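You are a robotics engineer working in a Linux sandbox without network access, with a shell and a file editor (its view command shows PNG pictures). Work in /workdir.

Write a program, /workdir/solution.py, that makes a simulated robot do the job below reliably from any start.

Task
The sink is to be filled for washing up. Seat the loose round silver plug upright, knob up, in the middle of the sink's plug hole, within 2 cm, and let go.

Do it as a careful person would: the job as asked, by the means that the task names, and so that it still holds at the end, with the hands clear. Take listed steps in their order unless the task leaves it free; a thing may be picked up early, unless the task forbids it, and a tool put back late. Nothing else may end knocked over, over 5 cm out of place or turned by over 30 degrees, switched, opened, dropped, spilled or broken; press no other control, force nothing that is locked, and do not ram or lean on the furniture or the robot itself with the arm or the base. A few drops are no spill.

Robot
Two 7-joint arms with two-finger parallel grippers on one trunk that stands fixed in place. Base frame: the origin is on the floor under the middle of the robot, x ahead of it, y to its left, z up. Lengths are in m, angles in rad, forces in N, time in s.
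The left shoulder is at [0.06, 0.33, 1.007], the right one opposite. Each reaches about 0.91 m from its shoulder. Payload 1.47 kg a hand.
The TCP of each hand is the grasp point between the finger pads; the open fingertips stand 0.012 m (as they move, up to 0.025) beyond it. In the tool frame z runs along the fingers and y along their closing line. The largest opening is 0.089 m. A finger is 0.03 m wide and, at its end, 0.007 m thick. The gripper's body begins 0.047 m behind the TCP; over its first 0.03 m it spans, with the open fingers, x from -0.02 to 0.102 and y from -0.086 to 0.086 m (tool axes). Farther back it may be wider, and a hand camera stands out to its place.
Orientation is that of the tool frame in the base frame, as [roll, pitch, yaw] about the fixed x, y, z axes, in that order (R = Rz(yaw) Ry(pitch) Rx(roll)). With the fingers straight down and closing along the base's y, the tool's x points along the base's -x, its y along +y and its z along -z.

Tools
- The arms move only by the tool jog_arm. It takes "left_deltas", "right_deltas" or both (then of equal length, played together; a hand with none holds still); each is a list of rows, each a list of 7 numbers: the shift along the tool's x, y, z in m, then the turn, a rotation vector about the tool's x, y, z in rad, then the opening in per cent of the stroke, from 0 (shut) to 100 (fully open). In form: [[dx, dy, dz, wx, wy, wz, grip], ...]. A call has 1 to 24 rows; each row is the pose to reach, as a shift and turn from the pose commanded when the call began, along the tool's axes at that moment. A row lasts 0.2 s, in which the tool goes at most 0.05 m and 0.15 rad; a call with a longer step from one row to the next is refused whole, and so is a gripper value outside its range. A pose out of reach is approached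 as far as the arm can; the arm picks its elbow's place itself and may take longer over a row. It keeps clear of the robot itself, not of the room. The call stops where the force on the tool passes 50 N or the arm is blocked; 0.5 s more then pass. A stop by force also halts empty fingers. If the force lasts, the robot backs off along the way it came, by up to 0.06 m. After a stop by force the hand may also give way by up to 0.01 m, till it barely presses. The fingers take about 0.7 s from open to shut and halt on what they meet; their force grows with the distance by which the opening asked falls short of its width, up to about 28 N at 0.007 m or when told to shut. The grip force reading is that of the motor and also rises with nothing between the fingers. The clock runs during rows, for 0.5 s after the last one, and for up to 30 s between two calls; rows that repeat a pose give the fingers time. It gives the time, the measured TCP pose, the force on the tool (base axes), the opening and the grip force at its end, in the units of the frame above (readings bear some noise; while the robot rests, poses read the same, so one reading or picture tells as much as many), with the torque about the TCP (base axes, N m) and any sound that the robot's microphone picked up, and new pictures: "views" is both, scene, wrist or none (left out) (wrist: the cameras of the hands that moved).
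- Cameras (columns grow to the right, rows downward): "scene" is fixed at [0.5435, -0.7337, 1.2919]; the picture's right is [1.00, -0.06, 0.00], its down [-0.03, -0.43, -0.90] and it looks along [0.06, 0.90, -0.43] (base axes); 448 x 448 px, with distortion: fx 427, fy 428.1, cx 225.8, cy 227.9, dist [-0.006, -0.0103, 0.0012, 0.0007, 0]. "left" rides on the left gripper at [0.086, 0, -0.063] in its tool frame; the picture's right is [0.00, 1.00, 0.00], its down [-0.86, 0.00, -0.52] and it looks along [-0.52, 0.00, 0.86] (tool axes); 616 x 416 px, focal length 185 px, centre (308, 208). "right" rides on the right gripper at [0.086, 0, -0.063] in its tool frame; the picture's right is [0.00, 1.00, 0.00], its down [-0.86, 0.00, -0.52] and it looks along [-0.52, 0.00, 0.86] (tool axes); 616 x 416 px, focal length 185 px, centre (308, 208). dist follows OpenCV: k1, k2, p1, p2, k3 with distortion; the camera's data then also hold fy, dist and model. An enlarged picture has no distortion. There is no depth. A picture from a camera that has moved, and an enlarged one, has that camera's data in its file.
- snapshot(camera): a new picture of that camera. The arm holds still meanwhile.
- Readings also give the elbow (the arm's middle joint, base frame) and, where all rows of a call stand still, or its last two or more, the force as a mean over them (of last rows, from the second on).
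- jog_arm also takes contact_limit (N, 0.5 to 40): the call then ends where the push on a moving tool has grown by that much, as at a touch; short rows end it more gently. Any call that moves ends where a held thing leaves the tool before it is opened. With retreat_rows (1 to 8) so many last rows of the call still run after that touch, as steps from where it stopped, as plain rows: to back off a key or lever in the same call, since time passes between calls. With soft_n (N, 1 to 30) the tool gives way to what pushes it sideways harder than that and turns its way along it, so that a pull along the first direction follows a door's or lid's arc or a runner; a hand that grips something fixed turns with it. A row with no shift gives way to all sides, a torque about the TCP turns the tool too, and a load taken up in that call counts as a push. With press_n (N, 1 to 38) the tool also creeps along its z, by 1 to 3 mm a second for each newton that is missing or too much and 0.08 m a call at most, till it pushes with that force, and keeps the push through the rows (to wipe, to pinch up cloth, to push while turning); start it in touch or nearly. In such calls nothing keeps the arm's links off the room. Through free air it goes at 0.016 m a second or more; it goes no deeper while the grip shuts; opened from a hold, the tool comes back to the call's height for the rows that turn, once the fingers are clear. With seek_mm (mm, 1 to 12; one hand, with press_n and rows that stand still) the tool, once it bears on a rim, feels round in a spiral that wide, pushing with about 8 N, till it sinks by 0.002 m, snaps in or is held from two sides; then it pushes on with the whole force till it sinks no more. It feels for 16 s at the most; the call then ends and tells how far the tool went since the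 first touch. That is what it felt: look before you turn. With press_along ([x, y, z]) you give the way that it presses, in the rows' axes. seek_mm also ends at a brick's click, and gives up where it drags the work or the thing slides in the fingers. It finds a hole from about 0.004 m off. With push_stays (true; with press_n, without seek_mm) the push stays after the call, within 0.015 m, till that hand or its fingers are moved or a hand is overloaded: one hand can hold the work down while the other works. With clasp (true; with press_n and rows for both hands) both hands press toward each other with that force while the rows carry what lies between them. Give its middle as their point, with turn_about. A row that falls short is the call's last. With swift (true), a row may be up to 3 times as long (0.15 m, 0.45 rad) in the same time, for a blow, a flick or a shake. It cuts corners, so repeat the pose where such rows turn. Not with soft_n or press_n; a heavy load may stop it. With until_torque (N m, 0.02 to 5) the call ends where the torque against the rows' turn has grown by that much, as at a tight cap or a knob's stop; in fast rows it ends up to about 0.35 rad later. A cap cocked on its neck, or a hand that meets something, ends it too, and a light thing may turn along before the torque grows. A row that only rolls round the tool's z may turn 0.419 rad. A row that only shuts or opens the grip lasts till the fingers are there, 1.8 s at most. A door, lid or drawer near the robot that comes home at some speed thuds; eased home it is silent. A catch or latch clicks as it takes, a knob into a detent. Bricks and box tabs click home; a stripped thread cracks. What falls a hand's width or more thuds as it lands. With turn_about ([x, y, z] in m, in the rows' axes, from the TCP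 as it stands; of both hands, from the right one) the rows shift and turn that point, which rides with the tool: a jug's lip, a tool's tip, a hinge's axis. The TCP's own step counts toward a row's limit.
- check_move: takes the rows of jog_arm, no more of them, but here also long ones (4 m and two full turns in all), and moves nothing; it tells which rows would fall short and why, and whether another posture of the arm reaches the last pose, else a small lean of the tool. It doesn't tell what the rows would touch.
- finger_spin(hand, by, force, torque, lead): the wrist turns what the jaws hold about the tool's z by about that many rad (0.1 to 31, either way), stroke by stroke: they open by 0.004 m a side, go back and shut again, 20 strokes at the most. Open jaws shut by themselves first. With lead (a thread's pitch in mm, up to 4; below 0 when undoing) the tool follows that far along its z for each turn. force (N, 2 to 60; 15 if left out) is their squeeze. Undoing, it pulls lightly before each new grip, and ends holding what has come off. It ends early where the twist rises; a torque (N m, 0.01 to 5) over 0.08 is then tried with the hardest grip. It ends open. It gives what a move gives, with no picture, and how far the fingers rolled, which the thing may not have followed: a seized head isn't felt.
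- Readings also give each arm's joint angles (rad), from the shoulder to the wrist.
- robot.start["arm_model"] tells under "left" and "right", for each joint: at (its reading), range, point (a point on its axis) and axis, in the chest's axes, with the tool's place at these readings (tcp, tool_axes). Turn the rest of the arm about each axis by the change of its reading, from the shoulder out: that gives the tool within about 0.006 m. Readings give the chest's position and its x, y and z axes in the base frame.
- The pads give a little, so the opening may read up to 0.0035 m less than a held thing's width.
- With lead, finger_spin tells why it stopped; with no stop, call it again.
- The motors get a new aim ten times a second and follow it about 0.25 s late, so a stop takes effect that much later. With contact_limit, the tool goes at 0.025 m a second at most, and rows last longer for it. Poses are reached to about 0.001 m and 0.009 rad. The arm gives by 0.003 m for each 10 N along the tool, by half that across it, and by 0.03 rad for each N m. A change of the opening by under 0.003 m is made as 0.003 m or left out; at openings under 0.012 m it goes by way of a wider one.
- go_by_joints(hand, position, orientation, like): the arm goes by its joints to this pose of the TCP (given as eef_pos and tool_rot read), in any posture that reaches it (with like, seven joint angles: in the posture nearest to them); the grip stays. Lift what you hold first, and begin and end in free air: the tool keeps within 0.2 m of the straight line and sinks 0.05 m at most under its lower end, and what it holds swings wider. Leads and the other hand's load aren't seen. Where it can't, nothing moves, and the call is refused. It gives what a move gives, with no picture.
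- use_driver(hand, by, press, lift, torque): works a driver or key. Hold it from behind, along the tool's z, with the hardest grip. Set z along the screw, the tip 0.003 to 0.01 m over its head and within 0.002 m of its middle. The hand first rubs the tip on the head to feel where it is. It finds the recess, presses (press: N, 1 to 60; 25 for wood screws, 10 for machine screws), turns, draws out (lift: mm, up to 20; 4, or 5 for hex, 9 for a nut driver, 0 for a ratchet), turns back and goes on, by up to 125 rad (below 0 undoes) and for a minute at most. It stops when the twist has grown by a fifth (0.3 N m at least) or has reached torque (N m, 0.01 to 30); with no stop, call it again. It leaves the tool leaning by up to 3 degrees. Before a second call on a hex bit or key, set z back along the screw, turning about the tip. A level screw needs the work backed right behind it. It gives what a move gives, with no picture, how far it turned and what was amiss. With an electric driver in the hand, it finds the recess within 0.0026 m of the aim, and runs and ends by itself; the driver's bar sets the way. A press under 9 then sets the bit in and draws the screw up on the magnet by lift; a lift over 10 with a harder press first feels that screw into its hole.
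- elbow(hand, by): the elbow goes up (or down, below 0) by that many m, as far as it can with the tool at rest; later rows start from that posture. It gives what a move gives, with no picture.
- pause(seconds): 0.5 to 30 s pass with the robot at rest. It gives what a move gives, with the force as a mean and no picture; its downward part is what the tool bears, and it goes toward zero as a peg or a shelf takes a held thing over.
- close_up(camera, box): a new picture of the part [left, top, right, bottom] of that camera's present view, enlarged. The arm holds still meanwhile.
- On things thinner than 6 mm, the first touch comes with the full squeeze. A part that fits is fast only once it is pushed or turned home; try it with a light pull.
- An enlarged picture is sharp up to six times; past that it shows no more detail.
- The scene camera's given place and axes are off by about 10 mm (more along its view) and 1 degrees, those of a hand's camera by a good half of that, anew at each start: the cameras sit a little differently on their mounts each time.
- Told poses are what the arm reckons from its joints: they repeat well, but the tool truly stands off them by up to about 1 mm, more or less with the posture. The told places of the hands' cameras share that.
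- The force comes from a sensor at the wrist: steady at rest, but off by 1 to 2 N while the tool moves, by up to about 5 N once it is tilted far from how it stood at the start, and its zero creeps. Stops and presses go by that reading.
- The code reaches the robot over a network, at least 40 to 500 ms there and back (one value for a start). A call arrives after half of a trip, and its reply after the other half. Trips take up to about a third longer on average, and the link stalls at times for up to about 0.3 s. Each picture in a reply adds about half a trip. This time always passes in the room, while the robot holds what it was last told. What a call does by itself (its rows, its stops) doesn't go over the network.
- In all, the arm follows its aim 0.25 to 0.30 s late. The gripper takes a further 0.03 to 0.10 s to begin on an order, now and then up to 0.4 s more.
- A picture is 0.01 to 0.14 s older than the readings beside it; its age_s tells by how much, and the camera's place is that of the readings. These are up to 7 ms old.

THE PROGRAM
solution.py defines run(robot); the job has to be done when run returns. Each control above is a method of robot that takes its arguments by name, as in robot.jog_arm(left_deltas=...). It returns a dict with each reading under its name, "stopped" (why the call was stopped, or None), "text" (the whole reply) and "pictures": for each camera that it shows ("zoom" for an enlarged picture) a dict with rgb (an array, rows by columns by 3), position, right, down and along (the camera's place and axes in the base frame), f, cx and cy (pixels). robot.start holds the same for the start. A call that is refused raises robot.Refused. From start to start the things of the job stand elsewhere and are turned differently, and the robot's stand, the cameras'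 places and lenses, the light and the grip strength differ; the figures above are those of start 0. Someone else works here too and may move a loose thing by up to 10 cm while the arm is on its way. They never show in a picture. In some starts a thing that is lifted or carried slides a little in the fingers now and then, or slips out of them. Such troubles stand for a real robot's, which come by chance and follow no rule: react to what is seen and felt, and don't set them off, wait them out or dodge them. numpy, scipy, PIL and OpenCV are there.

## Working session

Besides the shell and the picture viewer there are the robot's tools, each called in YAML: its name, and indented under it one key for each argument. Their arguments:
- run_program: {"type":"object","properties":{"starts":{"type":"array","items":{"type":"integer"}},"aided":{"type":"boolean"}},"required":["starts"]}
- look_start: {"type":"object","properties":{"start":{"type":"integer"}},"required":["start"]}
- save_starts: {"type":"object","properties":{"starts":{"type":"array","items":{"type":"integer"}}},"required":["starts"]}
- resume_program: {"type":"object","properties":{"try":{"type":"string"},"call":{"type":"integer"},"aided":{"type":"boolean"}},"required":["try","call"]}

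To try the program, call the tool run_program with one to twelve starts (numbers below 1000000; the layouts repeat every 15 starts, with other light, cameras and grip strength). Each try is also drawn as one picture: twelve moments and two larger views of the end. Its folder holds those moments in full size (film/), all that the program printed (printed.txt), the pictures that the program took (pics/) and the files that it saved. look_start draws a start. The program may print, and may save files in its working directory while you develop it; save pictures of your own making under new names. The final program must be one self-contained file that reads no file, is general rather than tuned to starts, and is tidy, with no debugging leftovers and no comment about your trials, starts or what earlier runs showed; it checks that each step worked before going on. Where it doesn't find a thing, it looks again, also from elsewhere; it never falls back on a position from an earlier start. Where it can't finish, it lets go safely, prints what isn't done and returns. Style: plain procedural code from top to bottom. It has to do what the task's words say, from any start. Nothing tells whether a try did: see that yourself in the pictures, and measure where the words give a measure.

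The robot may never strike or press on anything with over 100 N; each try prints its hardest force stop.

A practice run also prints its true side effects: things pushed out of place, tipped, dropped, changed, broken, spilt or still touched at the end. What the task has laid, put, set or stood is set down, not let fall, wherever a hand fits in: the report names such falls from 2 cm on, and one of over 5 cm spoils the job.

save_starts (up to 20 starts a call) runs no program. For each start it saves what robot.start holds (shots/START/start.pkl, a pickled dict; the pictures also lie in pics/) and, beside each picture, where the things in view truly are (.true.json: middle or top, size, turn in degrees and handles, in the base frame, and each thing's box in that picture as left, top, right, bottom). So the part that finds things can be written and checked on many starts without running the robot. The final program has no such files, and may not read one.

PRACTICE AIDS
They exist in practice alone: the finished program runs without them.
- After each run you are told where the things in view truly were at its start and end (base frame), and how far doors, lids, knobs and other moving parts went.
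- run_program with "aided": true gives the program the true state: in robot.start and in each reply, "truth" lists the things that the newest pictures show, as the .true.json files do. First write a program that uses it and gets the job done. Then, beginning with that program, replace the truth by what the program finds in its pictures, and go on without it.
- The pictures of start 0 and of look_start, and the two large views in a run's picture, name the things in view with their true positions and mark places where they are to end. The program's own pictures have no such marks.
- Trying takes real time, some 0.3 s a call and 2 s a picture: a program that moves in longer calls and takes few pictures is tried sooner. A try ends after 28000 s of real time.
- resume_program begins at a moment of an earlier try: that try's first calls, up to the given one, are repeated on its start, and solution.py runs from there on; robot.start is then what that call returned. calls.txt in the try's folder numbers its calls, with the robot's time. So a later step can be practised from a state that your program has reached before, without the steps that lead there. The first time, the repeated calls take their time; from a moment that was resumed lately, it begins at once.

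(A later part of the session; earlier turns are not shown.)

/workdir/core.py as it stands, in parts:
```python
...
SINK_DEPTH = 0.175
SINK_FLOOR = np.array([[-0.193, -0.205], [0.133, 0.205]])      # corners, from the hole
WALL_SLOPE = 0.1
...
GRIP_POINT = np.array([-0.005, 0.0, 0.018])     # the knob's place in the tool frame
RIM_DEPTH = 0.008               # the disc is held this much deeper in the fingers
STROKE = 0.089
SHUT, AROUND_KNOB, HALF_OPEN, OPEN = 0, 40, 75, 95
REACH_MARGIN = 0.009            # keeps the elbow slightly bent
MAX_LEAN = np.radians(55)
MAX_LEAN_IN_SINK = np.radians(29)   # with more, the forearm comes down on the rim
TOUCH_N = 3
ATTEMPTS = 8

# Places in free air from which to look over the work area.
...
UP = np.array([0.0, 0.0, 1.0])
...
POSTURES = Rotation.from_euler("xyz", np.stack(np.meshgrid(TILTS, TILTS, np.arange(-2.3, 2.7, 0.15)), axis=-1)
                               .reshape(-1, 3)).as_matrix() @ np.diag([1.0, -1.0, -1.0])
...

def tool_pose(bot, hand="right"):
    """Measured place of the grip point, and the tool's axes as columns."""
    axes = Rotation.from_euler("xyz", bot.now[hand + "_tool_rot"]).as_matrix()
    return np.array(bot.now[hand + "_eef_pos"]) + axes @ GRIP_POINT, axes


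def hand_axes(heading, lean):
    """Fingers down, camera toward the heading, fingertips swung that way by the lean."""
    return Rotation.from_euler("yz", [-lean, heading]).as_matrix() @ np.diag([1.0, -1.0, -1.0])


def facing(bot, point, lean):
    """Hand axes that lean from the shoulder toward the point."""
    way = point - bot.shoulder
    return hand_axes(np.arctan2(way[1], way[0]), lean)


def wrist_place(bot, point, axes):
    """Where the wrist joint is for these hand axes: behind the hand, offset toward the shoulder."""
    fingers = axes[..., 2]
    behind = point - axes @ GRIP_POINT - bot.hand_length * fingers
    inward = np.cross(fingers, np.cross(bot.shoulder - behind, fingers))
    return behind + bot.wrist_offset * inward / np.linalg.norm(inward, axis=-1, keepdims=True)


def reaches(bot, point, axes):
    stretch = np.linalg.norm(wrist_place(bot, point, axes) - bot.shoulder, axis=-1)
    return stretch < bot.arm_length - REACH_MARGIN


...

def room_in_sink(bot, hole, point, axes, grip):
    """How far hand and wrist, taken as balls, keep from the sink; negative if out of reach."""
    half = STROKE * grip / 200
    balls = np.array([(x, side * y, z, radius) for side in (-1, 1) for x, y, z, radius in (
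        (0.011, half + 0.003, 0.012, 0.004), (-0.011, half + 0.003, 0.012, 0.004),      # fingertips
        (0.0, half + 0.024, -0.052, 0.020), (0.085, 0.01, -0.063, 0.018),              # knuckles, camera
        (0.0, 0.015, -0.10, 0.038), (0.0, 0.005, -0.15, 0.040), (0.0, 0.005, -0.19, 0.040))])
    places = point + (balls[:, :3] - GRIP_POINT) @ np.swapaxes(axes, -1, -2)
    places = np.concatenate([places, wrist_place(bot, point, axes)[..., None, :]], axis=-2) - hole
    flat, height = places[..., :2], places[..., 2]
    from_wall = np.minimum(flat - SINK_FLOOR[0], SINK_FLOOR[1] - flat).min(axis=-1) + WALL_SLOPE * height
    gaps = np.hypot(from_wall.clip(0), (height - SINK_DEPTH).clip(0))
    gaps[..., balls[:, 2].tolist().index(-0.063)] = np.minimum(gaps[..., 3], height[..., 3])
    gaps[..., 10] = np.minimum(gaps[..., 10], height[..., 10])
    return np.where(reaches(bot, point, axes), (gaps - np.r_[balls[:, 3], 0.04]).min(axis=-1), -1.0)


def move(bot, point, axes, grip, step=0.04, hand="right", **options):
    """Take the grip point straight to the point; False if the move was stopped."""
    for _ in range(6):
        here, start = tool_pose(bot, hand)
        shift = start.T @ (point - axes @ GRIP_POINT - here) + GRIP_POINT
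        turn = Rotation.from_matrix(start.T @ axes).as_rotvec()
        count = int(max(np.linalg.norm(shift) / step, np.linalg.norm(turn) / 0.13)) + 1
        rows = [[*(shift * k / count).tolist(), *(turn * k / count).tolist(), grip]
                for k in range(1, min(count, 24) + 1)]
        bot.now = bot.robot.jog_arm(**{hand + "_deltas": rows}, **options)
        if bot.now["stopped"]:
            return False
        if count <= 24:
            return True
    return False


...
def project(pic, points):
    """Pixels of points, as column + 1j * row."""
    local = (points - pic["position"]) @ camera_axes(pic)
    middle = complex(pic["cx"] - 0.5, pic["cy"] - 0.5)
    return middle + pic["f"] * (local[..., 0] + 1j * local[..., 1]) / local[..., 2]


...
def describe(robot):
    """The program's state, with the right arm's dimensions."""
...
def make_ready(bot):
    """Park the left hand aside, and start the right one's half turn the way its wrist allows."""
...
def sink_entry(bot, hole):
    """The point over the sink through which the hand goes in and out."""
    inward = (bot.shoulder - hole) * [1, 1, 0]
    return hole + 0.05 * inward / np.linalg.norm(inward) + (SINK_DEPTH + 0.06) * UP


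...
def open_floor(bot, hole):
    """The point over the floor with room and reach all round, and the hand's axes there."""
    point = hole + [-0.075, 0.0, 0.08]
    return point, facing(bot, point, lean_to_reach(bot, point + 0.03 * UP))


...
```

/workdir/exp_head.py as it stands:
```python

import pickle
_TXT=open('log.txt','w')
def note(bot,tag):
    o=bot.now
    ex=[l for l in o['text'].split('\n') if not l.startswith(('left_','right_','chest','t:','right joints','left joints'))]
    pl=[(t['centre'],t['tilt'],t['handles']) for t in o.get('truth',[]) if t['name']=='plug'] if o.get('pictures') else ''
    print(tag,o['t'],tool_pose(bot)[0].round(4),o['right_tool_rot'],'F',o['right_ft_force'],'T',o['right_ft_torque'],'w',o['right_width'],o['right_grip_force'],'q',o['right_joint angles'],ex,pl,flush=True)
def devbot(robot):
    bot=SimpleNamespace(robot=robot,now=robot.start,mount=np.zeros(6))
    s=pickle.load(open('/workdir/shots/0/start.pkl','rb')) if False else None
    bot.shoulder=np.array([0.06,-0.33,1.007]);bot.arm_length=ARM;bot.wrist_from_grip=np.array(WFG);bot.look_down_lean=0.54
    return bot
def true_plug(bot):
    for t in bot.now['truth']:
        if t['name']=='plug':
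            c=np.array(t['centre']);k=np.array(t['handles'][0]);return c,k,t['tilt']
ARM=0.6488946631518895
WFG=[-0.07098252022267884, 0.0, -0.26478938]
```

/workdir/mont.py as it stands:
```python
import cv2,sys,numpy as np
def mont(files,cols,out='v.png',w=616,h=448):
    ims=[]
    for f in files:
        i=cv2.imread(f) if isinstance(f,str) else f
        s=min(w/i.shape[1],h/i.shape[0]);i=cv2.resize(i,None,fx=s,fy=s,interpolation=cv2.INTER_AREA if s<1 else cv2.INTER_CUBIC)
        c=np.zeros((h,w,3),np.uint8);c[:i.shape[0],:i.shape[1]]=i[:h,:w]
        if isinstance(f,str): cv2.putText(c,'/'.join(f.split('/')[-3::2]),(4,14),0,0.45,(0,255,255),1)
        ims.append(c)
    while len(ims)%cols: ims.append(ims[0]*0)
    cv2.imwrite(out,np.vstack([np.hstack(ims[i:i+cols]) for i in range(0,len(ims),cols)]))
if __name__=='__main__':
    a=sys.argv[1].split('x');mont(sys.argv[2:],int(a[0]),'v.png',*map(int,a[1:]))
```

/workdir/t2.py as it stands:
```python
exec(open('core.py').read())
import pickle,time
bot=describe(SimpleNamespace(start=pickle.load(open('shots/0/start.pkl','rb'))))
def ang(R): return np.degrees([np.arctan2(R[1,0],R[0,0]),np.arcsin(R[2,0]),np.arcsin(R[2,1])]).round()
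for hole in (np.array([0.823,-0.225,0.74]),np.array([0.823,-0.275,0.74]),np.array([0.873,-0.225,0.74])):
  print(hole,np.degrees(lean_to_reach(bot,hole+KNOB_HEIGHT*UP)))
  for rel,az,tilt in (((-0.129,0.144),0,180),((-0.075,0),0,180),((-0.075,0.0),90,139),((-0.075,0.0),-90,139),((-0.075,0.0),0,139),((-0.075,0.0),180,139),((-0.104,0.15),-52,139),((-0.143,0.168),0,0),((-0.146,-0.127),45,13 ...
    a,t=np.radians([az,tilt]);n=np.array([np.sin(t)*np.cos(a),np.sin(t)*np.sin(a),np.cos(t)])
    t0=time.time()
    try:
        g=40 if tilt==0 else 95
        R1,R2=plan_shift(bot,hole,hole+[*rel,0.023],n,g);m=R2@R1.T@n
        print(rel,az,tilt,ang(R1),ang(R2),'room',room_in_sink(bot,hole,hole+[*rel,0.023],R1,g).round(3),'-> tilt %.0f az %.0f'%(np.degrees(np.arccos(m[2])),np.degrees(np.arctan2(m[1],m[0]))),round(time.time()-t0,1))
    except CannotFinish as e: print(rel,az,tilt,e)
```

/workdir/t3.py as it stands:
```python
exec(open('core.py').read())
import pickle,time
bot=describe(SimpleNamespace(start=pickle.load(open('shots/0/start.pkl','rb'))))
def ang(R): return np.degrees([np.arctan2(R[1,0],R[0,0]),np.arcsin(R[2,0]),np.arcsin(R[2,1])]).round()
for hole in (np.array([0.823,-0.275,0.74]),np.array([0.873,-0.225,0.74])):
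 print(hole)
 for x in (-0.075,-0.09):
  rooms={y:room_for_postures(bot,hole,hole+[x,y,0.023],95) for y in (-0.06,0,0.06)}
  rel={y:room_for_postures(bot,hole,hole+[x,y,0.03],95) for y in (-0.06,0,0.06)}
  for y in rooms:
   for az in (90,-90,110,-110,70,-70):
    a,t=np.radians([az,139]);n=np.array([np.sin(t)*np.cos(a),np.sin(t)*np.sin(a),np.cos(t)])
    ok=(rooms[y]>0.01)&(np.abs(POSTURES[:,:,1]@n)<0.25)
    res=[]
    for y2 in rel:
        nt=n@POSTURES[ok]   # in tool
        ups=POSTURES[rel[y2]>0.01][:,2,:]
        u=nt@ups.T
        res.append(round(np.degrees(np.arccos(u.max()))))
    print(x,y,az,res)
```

View /workdir/runs/015_start0/film.png

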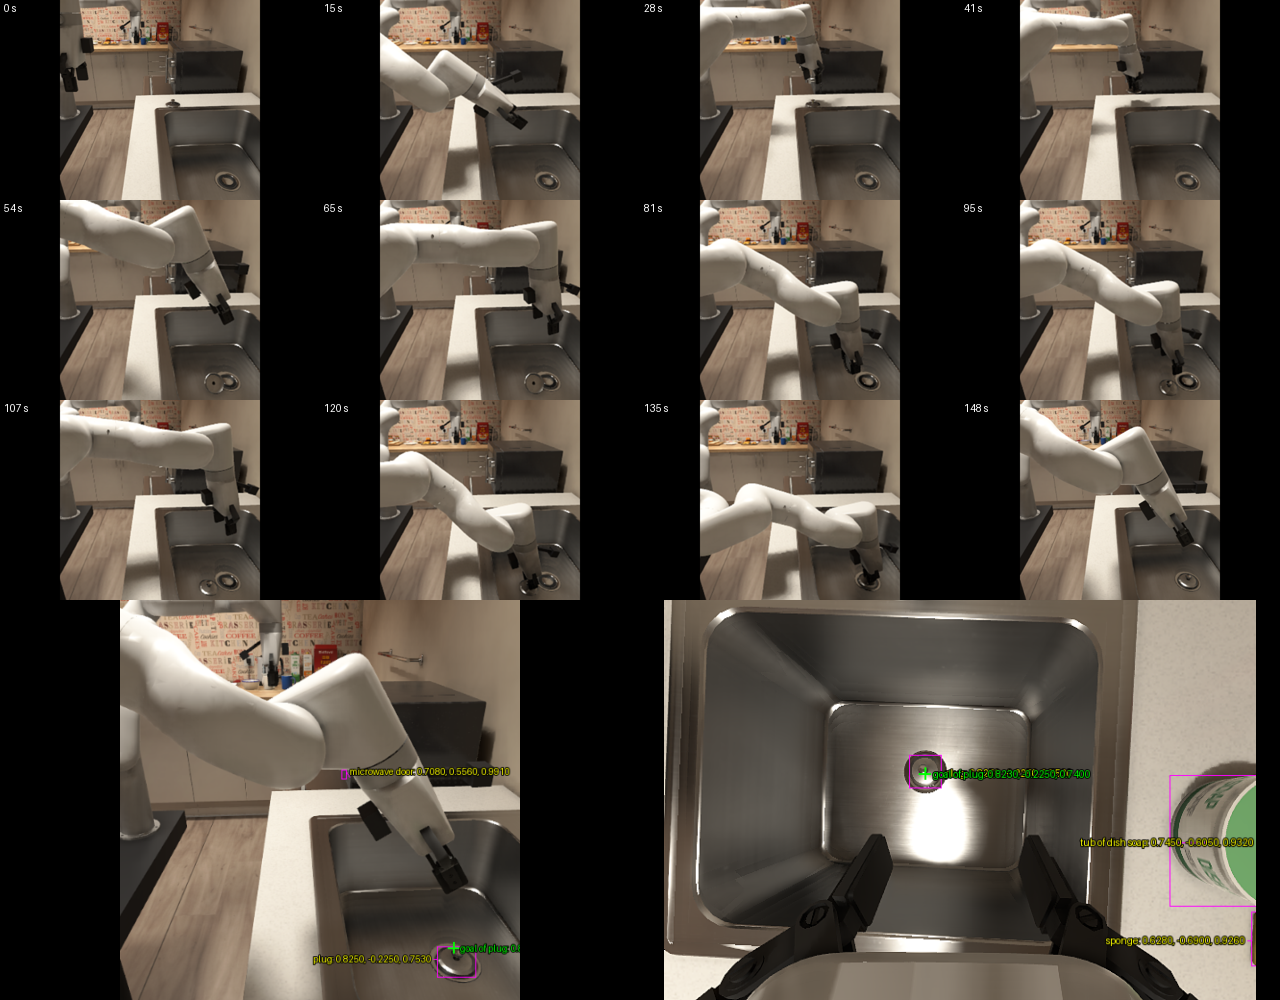

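```bash
cd /workdir && cat > fk.py <<'E'
import pickle,numpy as np
from scipy.spatial.transform import Rotation
S=pickle.load(open('/workdir/shots/0/start.pkl','rb'));M=S['arm_model']['right'];C=np.array(S['chest position'])
def fk(q):
    P=np.array(M['point'],float);A=np.array(M['axis'],float);t=np.array(M['tcp'],float);T=np.array(M['tool_axes'],float)
    for i in range(7):
        R=Rotation.from_rotvec(A[i]/np.linalg.norm(A[i])*(q[i]-M['at'][i])).as_matrix();o=P[i].copy()
        P[i+1:]=(P[i+1:]-o)@R.T+o;A[i+1:]=A[i+1:]@R.T;t=R@(t-o)+o;T=T@R.T
    return P+C,A,t+C,T.T
E
python3 - <<'E'
import sys;sys.path.insert(0,'/workdir')
from fk import *
import core
from types import SimpleNamespace
bot=core.describe(SimpleNamespace(start=S));hole=np.array([0.823,-0.225,0.74])
for q in ([-0.394, 1.204, 0.613, 1.002, 0.284, 1.094, -1.316],[0.346, 1.162, -0.073, 0.906, -0.621, 1.192, -1.063]):
    P,A,t,T=fk(q);g=t+T@core.GRIP_POINT
    print('tcp',t.round(3),'elbow',(P[3]-hole).round(3),'wrist',(P[5]-hole).round(3),'model',(core.wrist_place(bot,g,T)-hole).round(3),'j6',A[5].round(2),'j5',A[4].round(2),'room',core.room_in_sink(bot,hole,g,T,75))
E
ls runs/015_start0/pics | grep scene; cat runs/015_start0/pics/000_scene.json; python3 -c "
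from PIL import Image
print(Image.open('/workdir/runs/015_start0/film/06_81s.png').size)"
cat > exp5.py <<'E'
def run(robot):
    bot=describe(robot);make_ready(bot);D=[]
    hole=np.array([0.823,-0.225,0.74])
    for p,h,l in (([0.62,-0.25,1.0],0.1,0.0),([0.62,-0.25,1.0],1.67,0.0),([0.70,-0.25,0.97],0.1,0.5),([0.62,-0.25,1.0],-1.5,0.5)):
        move(bot,np.array(p),hand_axes(h,l),95,views='scene')
        D.append((bot.now['right_joint angles'],tool_pose(bot),bot.now['pictures']['scene']))
    pickle.dump(D,open('data.pkl','wb'))
E
cat core.py exp_head.py exp5.py > solution.py
```

```text
tcp [ 0.759 -0.234  0.793] elbow [-0.485 -0.188  0.332] wrist [-0.148 -0.174  0.233] model [-0.15  -0.18   0.227] j6 [0.25 0.65 0.72] j5 [ 0.88  0.16 -0.45] room 0.030017729060042582
tcp [ 0.759 -0.241  0.768] elbow [-0.489 -0.01   0.336] wrist [-0.166  0.089  0.241] model [-0.173  0.101  0.231] j6 [-0.51  0.65 -0.57] j5 [ 0.85  0.24 -0.48] room 0.009776621592128016
000_scene.json
000_scene.png
{"position": [0.5435, -0.7337, 1.2919], "right": [0.9979, -0.0649, 0.0], "down": [-0.0281, -0.4322, -0.9013], "along": [0.0585, 0.8994, -0.4332], "f": 427.0, "cx": 225.8, "cy": 227.9, "fy": 428.1, "dist": [-0.006, -0.0103, 0.0012, 0.0007, 0], "model": "radial", "age_s": 0.09}(640, 400)
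```

run_program:
  starts: [0,6]
  aided: true

```text
start 0: the program ran to its end; ended at 18 s after 5 calls; force stops 0; side effects: none; picture: runs/016_start0/film.png
truly, at the start (base frame, m): plug middle [0.655, 0.069, 0.925], turned 0.0 degrees; kitchen sink plug hole top [0.823, -0.225, 0.74], turned -90.0 degrees; microwave door middle [0.708, 0.556, 0.991], turned to 0.0 degrees (shut 0.0, open 100.0); microwave power dial middle [0.68, 0.326, 1.044], turned to 180.0 degrees (shut 0.0, open 180.0); microwave timer dial middle [0.68, 0.326, 0.947], turned to -0.0 degrees (shut 0.0, open 300.0)
truly, at the end (base frame, m): plug middle [0.655, 0.069, 0.925], turned 0.0 degrees; kitchen sink plug hole top [0.823, -0.225, 0.74], turned -90.0 degrees; microwave door middle [0.708, 0.556, 0.991], turned to 0.0 degrees (shut 0.0, open 100.0); microwave power dial middle [0.68, 0.326, 1.044], turned to 180.0 degrees (shut 0.0, open 180.0); microwave timer dial middle [0.68, 0.326, 0.947], turned to -0.0 degrees (shut 0.0, open 300.0)
truly, parts that move: microwave door turns from 0 (shut) to 100 (open) degrees: 0 at the start, 0 to 0 on the way, 0 at the end; microwave power dial turns from 0 (shut) to 180 (open) degrees: 180 at the start, 180 to 180 on the way, 180 at the end; microwave timer dial turns from 0 (shut) to 300 (open) degrees: -0 at the start, -0 to -0 on the way, -0 at the end

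start 6: the program ran to its end; ended at 22 s after 6 calls; force stops 0; side effects: none; picture: runs/016_start6/film.png
truly, at the start (base frame, m): plug middle [0.655, 0.069, 0.925], turned 0.0 degrees; kitchen sink plug hole top [0.823, -0.225, 0.74], turned -90.0 degrees; microwave power dial middle [0.68, 0.326, 1.044], turned to 180.0 degrees (shut 0.0, open 180.0)
truly, at the end (base frame, m): plug middle [0.655, 0.069, 0.925], turned 0.0 degrees; kitchen sink plug hole top [0.823, -0.225, 0.74], turned -90.0 degrees; microwave power dial middle [0.68, 0.326, 1.044], turned to 180.0 degrees (shut 0.0, open 180.0); tap spout middle [0.989, -0.292, 1.182], turned to 60.0 degrees (shut 0.0, open 60.0); microwave timer dial middle [0.68, 0.326, 0.947], turned to -0.0 degrees (shut 0.0, open 300.0); tub of dish soap middle [0.851, -0.605, 0.932], turned 0.0 degrees; microwave door middle [0.708, 0.556, 0.991], turned to 0.0 degrees (shut 0.0, open 100.0)
truly, parts that move: microwave power dial turns from 0 (shut) to 180 (open) degrees: 180 at the start, 180 to 180 on the way, 180 at the end; microwave timer dial turns from 0 (shut) to 300 (open) degrees: -0 at the start, -0 to -0 on the way, -0 at the end; microwave door turns from 0 (shut) to 100 (open) degrees: 0 at the start, 0 to 0 on the way, 0 at the end; tap spout turns from 0 (shut) to 60 (open) degrees: 60 at the start, 60 to 60 on the way, 60 at the end; tap lever turns from 0 (shut) to 40 (open) degrees: 0 at the start, 0 to 0 on the way, 0 at the end
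```

```bash
cd /workdir && cat > ov.py <<'E'
from fk import *
import core,cv2,sys
from mont import mont
ims=[]
for r in ('runs/016_start0','runs/016_start6'):
  for q,(g,T),pic in pickle.load(open(r+'/data.pkl','rb'))[:3]:
    P,A,t,_=fk(q);t=g-T@core.GRIP_POINT
    half=0.089*95/200
    balls=[(t+T@[x,s*y,z],rad) for s in (-1,1) for x,y,z,rad in ((0.011, half + 0.003, 0.012, 0.004), (-0.011, half + 0.003, 0.012, 0.004),(0.0, half + 0.024, -0.052, 0.020), (0.085, 0.01, -0.063, 0.018),(0.0, 0.015, -0.10, 0.038), (0.0, 0.005, -0.15, 0.040), (0.0, 0.005, -0.19, 0.040),(-0.04,0,-0.11,0.025))]
    balls+=[(P[5],0.04),(P[5]-0.06*A[5],0.04),(P[5]-0.06*A[5]-0.08*A[4],0.04)]
    im=cv2.resize(pic['rgb'][:,:,::-1],None,fx=3,fy=3,interpolation=cv2.INTER_CUBIC)
    for c,rad in balls:
        u=(core.project(pic,c)+0.5+0.5j)*3;d=(c-pic['position'])@pic['along']
        cv2.circle(im,(int(u.real),int(u.imag)),int(3*pic['f']*rad/d),(0,255,0),1)
    u=core.project(pic,t-0.12*T[:,2])*3;x=int(np.clip(u.real-350,0,1344-700));y=int(np.clip(u.imag-350,0,1344-700))
    ims.append(im[y:y+700,x:x+700].copy())
mont(ims,3,'v.png',600,600)
E
python3 ov.py
```

```text
(no output)
```

View /workdir/v.png

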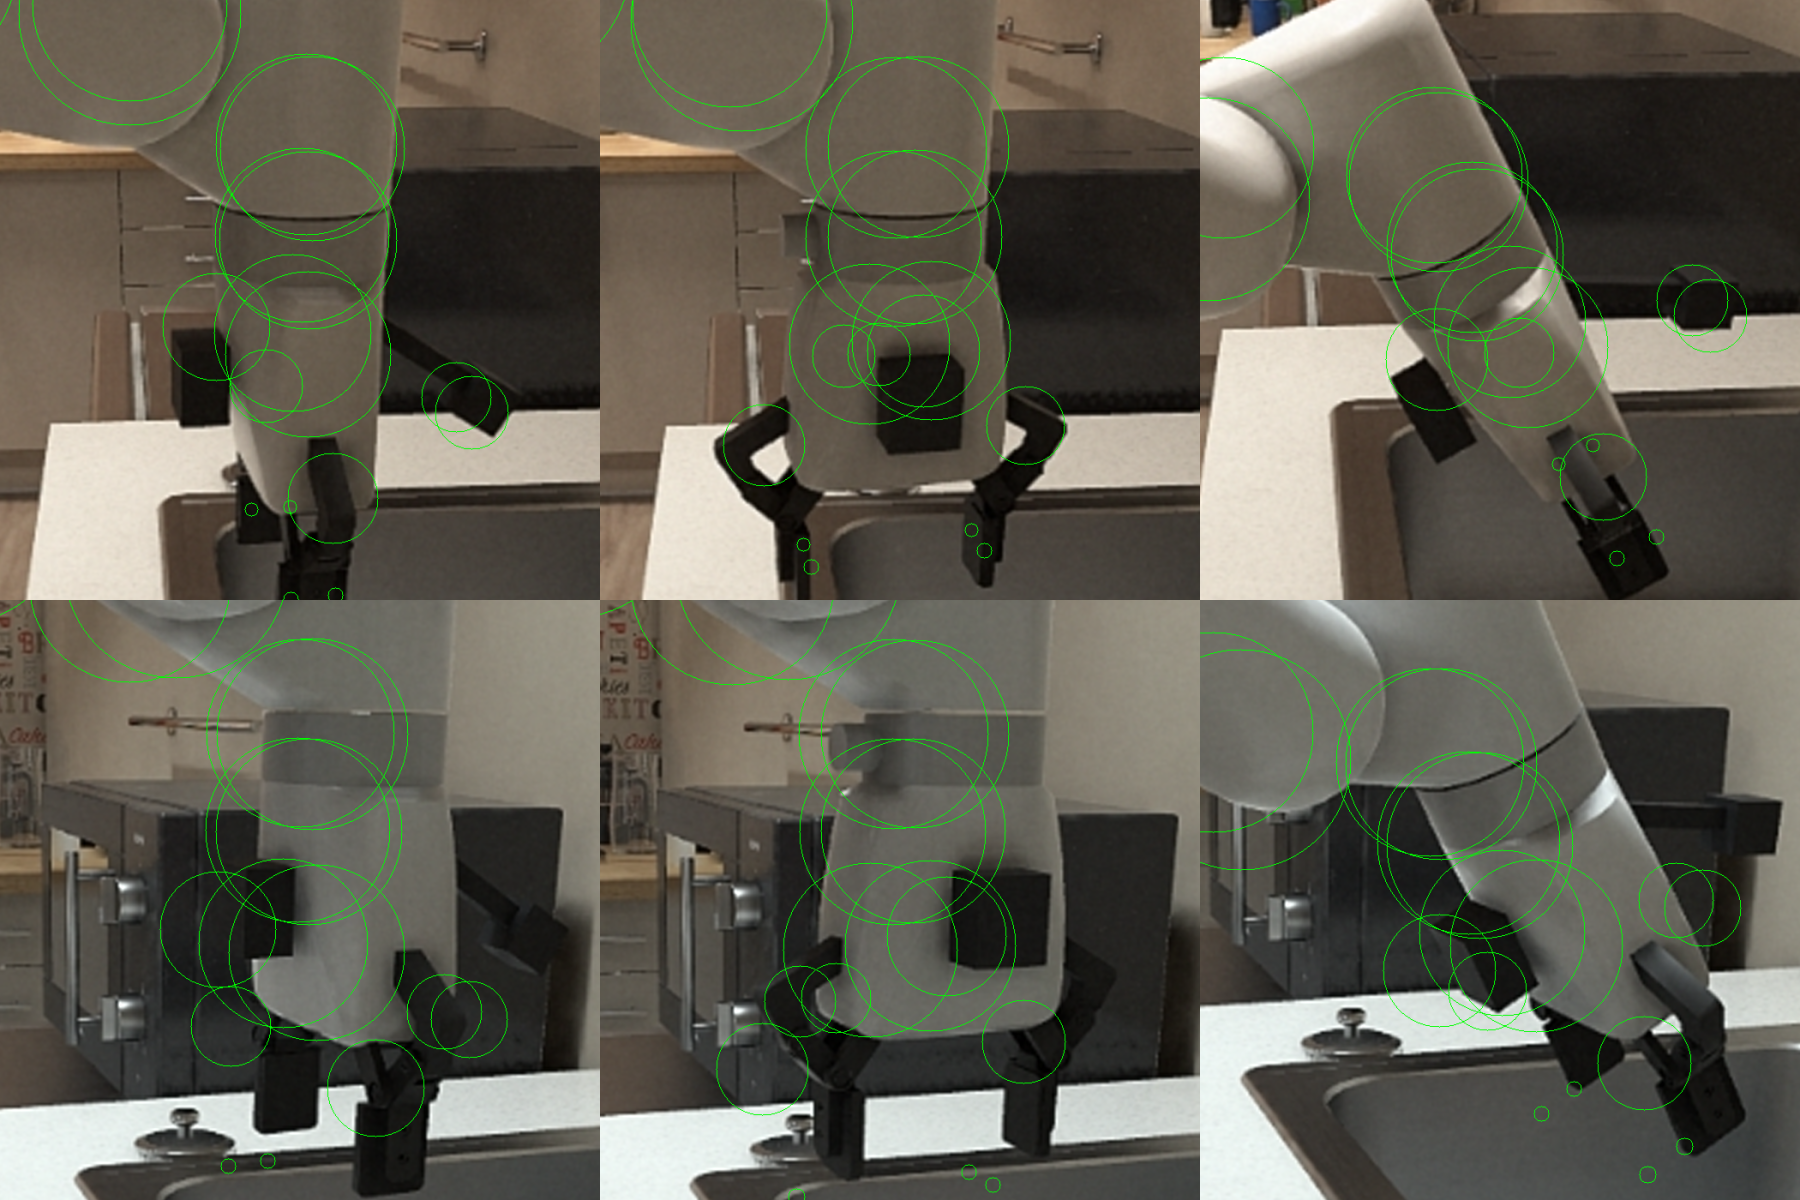

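```bash
cd /workdir && python3 - <<'E'
s=open('core.py').read()
a=s.index('def room_in_sink(');b=s.index('def move(')
s=s[:a]+'''def room_in_sink(bot, hole, point, axes, grip):
    """How far hand, wrist and forearm, taken as balls, keep from the sink; negative if out of reach."""
    balls = np.r_[HAND_BALLS, FINGER_BALLS + [0, STROKE * grip / 200, 0, 0]]
    balls = np.r_[balls, balls * [1, -1, 1, 1]]
    hand = point + (balls[:, :3] - GRIP_POINT) @ np.swapaxes(axes, -1, -2)
    wrist = wrist_place(bot, point, axes)
    inward = unit(bot.shoulder - wrist)
    forearm = wrist + FOREARM_ASIDE * unit(np.cross(axes[..., 2], inward))
    places = np.concatenate([hand, np.stack([wrist, forearm, forearm + 0.06 * inward], axis=-2)], axis=-2) - hole
    flat, height = places[..., :2], places[..., 2]
    from_wall = np.minimum(flat - SINK_FLOOR[0], SINK_FLOOR[1] - flat).min(axis=-1) + WALL_SLOPE * height
    from_floor = height + 0.02 * (np.r_[balls[:, 2], -1, -1, -1] > 0)
    gaps = np.minimum(np.hypot(from_wall.clip(0), (height - SINK_DEPTH).clip(0)), from_floor)
    room = (gaps - np.r_[balls[:, 3], [ARM_RADIUS] * 3]).min(axis=-1)
    return np.where(reaches(bot, point, axes), room, -1.0)


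'''+s[b:]
s=s.replace('''    inward = np.cross(fingers, np.cross(bot.shoulder - behind, fingers))
    return behind + bot.wrist_offset * inward / np.linalg.norm(inward, axis=-1, keepdims=True)
''','''    return behind + bot.wrist_offset * unit(np.cross(fingers, np.cross(bot.shoulder - behind, fingers)))
''')
s=s.replace('''def tool_pose(''','''def unit(vectors):
    return vectors / np.linalg.norm(vectors, axis=-1, keepdims=True)


def tool_pose(''')
s=s.replace('''    inward = (bot.shoulder - hole) * [1, 1, 0]
    return hole + 0.05 * inward / np.linalg.norm(inward) + (SINK_DEPTH + 0.06) * UP
''','''    return hole + 0.05 * unit((bot.shoulder - hole) * [1, 1, 0]) + (SINK_DEPTH + 0.06) * UP
''')
s=s.replace('''STROKE = 0.089
''','''STROKE = 0.089
# One half of the shut hand as balls (x, y, z, radius) in the tool frame.
FINGER_BALLS = np.array([[0.011, 0.003, 0.012, 0.004], [-0.011, 0.003, 0.012, 0.004], [0.0, 0.024, -0.052, 0.02]])
HAND_BALLS = np.array([[0.086, 0.005, -0.063, 0.02], [-0.04, 0.0, -0.088, 0.027], [0.0, 0.015, -0.10, 0.038],
                       [0.0, 0.01, -0.145, 0.04], [0.0, 0.005, -0.19, 0.04]])
ARM_RADIUS = 0.04
FOREARM_ASIDE = 0.055           # the forearm meets the wrist from the right
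''')
open('core.py','w').write(s)
E
python3 - <<'E'
import sys;sys.path.insert(0,'/workdir')
from fk import *
import core
from types import SimpleNamespace
bot=core.describe(SimpleNamespace(start=S));hole=np.array([0.823,-0.225,0.74])
for q in ([-0.394, 1.204, 0.613, 1.002, 0.284, 1.094, -1.316],[-0.412, 1.152, 0.618, 1.031, 0.293, 1.136, -1.279],[0.346, 1.162, -0.073, 0.906, -0.621, 1.192, -1.063]):
    P,A,t,T=fk(q);g=t+T@core.GRIP_POINT
    w=core.wrist_place(bot,g,T)
    print(core.unit(np.cross(T[:,2],core.unit(bot.shoulder-w))).round(2),-A[5].round(2),'room',core.room_in_sink(bot,hole,g,T,75))
hole=np.array([0.873,-0.225,0.74]);k=hole+0.0235*core.UP
for l in (26.5,29,31,33): print(l,core.room_in_sink(bot,hole,k,core.facing(bot,k,np.radians(l)),40))
E
python3 t2.py; sed -i 's/rooms={y:room_for_postures/rooms={y:rfp/; s/rel={y:room_for_postures/rel={y:rfp/' t3.py; python3 - <<'E'
s=open('/workdir/t3.py').read()
s=s.replace("for hole in","""def rfp(bot,hole,point,grip):
    start, axes = open_floor(bot, hole)
    turns = Rotation.from_matrix(axes.T @ POSTURES).as_rotvec()
    return np.min([room_in_sink(bot, hole, start + share * (point - start), axes @ Rotation.from_rotvec(share * turns).as_matrix(), grip) for share in (0.25, 0.5, 0.75, 1.0)], axis=0)
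for hole in""",1).replace("(-0.075,-0.09)","(-0.06,-0.075,-0.09)").replace("(90,-90,110,-110,70,-70)","(90,-90)")
open('/workdir/t3.py','w').write(s)
E
python3 t3.py
```

```text
[0.13 0.67 0.73] [-0.25 -0.65 -0.72] room 0.030017729060042582
[0.11 0.67 0.73] [-0.23 -0.66 -0.72] room 0.038984102802623384
[-0.3   0.75 -0.59] [ 0.51 -0.65  0.57] room -0.013555856092296058
26.5 0.017392125427605244
29 0.009523688460281766
31 0.0006455827401121161
33 -0.0077619400321501456
[ 0.823 -0.225  0.74 ] 13.500000000000005
(-0.129, 0.144) 0 180 [-54. -20.  -0.] [-89.  20.   0.] room 0.015 -> tilt 140 az -89 0.3
(-0.075, 0) 0 180 [ 6. 20.  0.] [ 83. -20.   4.] room 0.031 -> tilt 140 az -91 0.5
(-0.075, 0.0) 90 139 [ 92. -28.   4.] [ 49.  40. -21.] room 0.019 -> tilt 69 az 59 0.3
(-0.075, 0.0) -90 139 [-89. -36.   0.] [ 49.  40. -21.] room 0.015 -> tilt 62 az 55 0.3
(-0.075, 0.0) 0 139 [6. 4. 4.] [-89.   4.   0.] room 0.041 -> tilt 139 az -90 0.3
(-0.075, 0.0) 180 139 [ 6.  4. -4.] [83.  4.  8.] room 0.041 -> tilt 139 az -90 0.3
(-0.104, 0.15) -52 139 [126.  40.  12.] [-80. -36.  -3.] room 0.025 -> tilt 63 az 98 0.2
(-0.143, 0.168) 0 0 [-54. -16.   0.] [-72. -16.   0.] room 0.019 -> tilt nan az 113 0.3
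(-0.146, -0.127) 45 139 [ 32. -32.  14.] [ 49.  40. -21.] room 0.014 -> tilt 59 az 71 0.2
[ 0.823 -0.275  0.74 ] 12.500000000000004
(-0.129, 0.144) 0 180 [-46. -20.   0.] [-89.  20.   0.] room 0.024 -> tilt 140 az -89 0.3
(-0.075, 0) 0 180 [ 6. 16.  0.] [ 83. -24.   4.] room 0.04 -> tilt 140 az -91 0.5
(-0.075, 0.0) 90 139 [ 92. -28.   4.] [ 49.  40. -21.] room 0.017 -> tilt 69 az 59 0.3
(-0.075, 0.0) -90 139 [-89. -36.   0.] [ 49.  40. -21.] room 0.015 -> tilt 62 az 55 0.3
(-0.075, 0.0) 0 139 [6. 4. 4.] [-89.   4.   0.] room 0.041 -> tilt 139 az -90 0.3
(-0.075, 0.0) 180 139 [ 6.  4. -4.] [83.  4.  8.] room 0.041 -> tilt 139 az -90 0.3
(-0.104, 0.15) -52 139 [126.  40.   9.] [-80. -36.  -3.] room 0.028 -> tilt 63 az 98 0.3
(-0.143, 0.168) 0 0 [-54. -16.   0.] [-72. -16.   0.] room 0.019 -> tilt nan az 113 0.2
(-0.146, -0.127) 45 139 [ 32. -32.  10.] [ 49.  40. -21.] room 0.016 -> tilt 60 az 70 0.2
[ 0.873 -0.225  0.74 ] 26.500000000000025
(-0.129, 0.144) 0 180 [ 32.  12. -16.] [ 6. 12. 23.] room 0.017 -> tilt 141 az -89 0.2
(-0.075, 0) 0 180 [74. 36. -0.] [74. -4. 12.] room 0.024 -> tilt 138 az -91 0.3
(-0.075, 0.0) 90 139 [-80.  -4.  -8.] [66.  0. 20.] room 0.034 -> tilt 139 az -89 0.3
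(-0.075, 0.0) -90 139 [92. 40.  6.] [-115.  -28.   -7.] room 0.02 -> tilt 70 az 62 0.3
(-0.075, 0.0) 0 139 [6. 8. 4.] [-115.    4.  -20.] room 0.041 -> tilt 139 az -89 0.3
(-0.075, 0.0) 180 139 [ 6.  8. -4.] [83.  8.  8.] room 0.041 -> tilt 139 az -91 0.3
(-0.104, 0.15) -52 139 [-54.  -4. -12.] [-89.  -4.  -8.] room 0.017 -> tilt 139 az -91 0.2
(-0.143, 0.168) 0 0 [-46.  -8.  -8.] [-89.  -8.  -8.] room 0.011 -> tilt 0 az 94 0.2
(-0.146, -0.127) 45 139 [32. -8. -4.] [-106.   -8.   -8.] room 0.013 -> tilt 138 az -89 0.2
[ 0.823 -0.275  0.74 ]
-0.06 -0.06 90 [69, 63, 60]
-0.06 -0.06 -90 [66, 60, 58]
-0.06 0 90 [70, 62, 59]
-0.06 0 -90 [60, 55, 54]
-0.06 0.06 90 [71, 64, 62]
-0.06 0.06 -90 [60, 55, 54]
-0.075 -0.06 90 [69, 62, 59]
-0.075 -0.06 -90 [66, 59, 57]
-0.075 0 90 [69, 62, 59]
-0.075 0 -90 [60, 55, 54]
-0.075 0.06 90 [70, 62, 59]
-0.075 0.06 -90 [61, 55, 54]
-0.09 -0.06 90 [66, 61, 58]
-0.09 -0.06 -90 [67, 59, 57]
-0.09 0 90 [67, 59, 57]
-0.09 0 -90 [60, 54, 52]
-0.09 0.06 90 [68, 62, 59]
-0.09 0.06 -90 [60, 54, 52]
[ 0.873 -0.225  0.74 ]
-0.06 -0.06 90 [80, 78, 80]
-0.06 -0.06 -90 [70, 71, 71]
-0.06 0 90 [84, 80, 82]
-0.06 0 -90 [65, 67, 68]
-0.06 0.06 90 [86, 80, 82]
-0.06 0.06 -90 [65, 67, 68]
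-0.075 -0.06 90 [78, 74, 77]
-0.075 -0.06 -90 [69, 69, 69]
-0.075 0 90 [78, 77, 78]
-0.075 0 -90 [66, 69, 69]
-0.075 0.06 90 [83, 79, 79]
-0.075 0.06 -90 [64, 67, 68]
-0.09 -0.06 90 [79, 75, 75]
-0.09 -0.06 -90 [72, 68, 66]
-0.09 0 90 [80, 78, 77]
-0.09 0 -90 [66, 66, 66]
-0.09 0.06 90 [85, 78, 77]
-0.09 0.06 -90 [66, 66, 66]/workdir/t2.py:13: RuntimeWarning: invalid value encountered in arccos
  print(rel,az,tilt,ang(R1),ang(R2),'room',room_in_sink(bot,hole,hole+[*rel,0.023],R1,g).round(3),'-> tilt %.0f az %.0f'%(np.degrees(np.arccos(m[2])),np.degrees(np.arctan2(m[1],m[0]))),round(time.time()-t0,1))
```

```bash
cd /workdir && sed -i 's/unit(np.cross(axes\[..., 2\], inward))/unit(np.cross(inward, axes[..., 2]))/' core.py && python3 - <<'E'
import sys;sys.path.insert(0,'/workdir')
from fk import *
import core
from types import SimpleNamespace
bot=core.describe(SimpleNamespace(start=S));hole=np.array([0.823,-0.225,0.74])
for q in ([-0.394, 1.204, 0.613, 1.002, 0.284, 1.094, -1.316],[-0.412, 1.152, 0.618, 1.031, 0.293, 1.136, -1.279],[0.346, 1.162, -0.073, 0.906, -0.621, 1.192, -1.063]):
    P,A,t,T=fk(q);g=t+T@core.GRIP_POINT
    print('room',core.room_in_sink(bot,hole,g,T,75))
hole=np.array([0.873,-0.225,0.74]);k=hole+0.0235*core.UP
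for l in (26.5,29,31,33): print(l,core.room_in_sink(bot,hole,k,core.facing(bot,k,np.radians(l)),40))
E
python3 t3.py
```

```text
room -0.026861536582415933
room -0.005467581453014757
room 0.0077244885866795295
26.5 0.017392125427605244
29 0.010091181982692966
31 0.003211675552721914
33 -0.006037692876234117
[ 0.823 -0.275  0.74 ]
-0.06 -0.06 90 [53, 53, 57]
-0.06 -0.06 -90 [62, 63, 69]
-0.06 0 90 [53, 53, 57]
-0.06 0 -90 [62, 63, 68]
-0.06 0.06 90 [58, 59, 64]
-0.06 0.06 -90 [63, 64, 69]
-0.075 -0.06 90 [53, 53, 57]
-0.075 -0.06 -90 [61, 61, 68]
-0.075 0 90 [53, 53, 57]
-0.075 0 -90 [61, 61, 66]
-0.075 0.06 90 [59, 59, 64]
-0.075 0.06 -90 [61, 61, 66]
-0.09 -0.06 90 [53, 54, 61]
-0.09 -0.06 -90 [61, 62, 67]
-0.09 0 90 [53, 54, 61]
-0.09 0 -90 [58, 59, 67]
-0.09 0.06 90 [58, 59, 67]
-0.09 0.06 -90 [58, 59, 67]
[ 0.873 -0.225  0.74 ]
-0.06 -0.06 90 [70, 70, 70]
-0.06 -0.06 -90 [79, 79, 79]
-0.06 0 90 [74, 76, 76]
-0.06 0 -90 [80, 81, 81]
-0.06 0.06 90 [78, 78, 78]
-0.06 0.06 -90 [80, 81, 81]
-0.075 -0.06 90 [69, 68, 69]
-0.075 -0.06 -90 [73, 73, 75]
-0.075 0 90 [73, 73, 74]
-0.075 0 -90 [73, 73, 75]
-0.075 0.06 90 [72, 72, 74]
-0.075 0.06 -90 [79, 79, 79]
-0.09 -0.06 90 [73, 74, 75]
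-0.09 -0.06 -90 [72, 72, 76]
-0.09 0 90 [75, 75, 76]
-0.09 0 -90 [73, 73, 76]
-0.09 0.06 90 [79, 79, 83]
-0.09 0.06 -90 [75, 75, 77]
```

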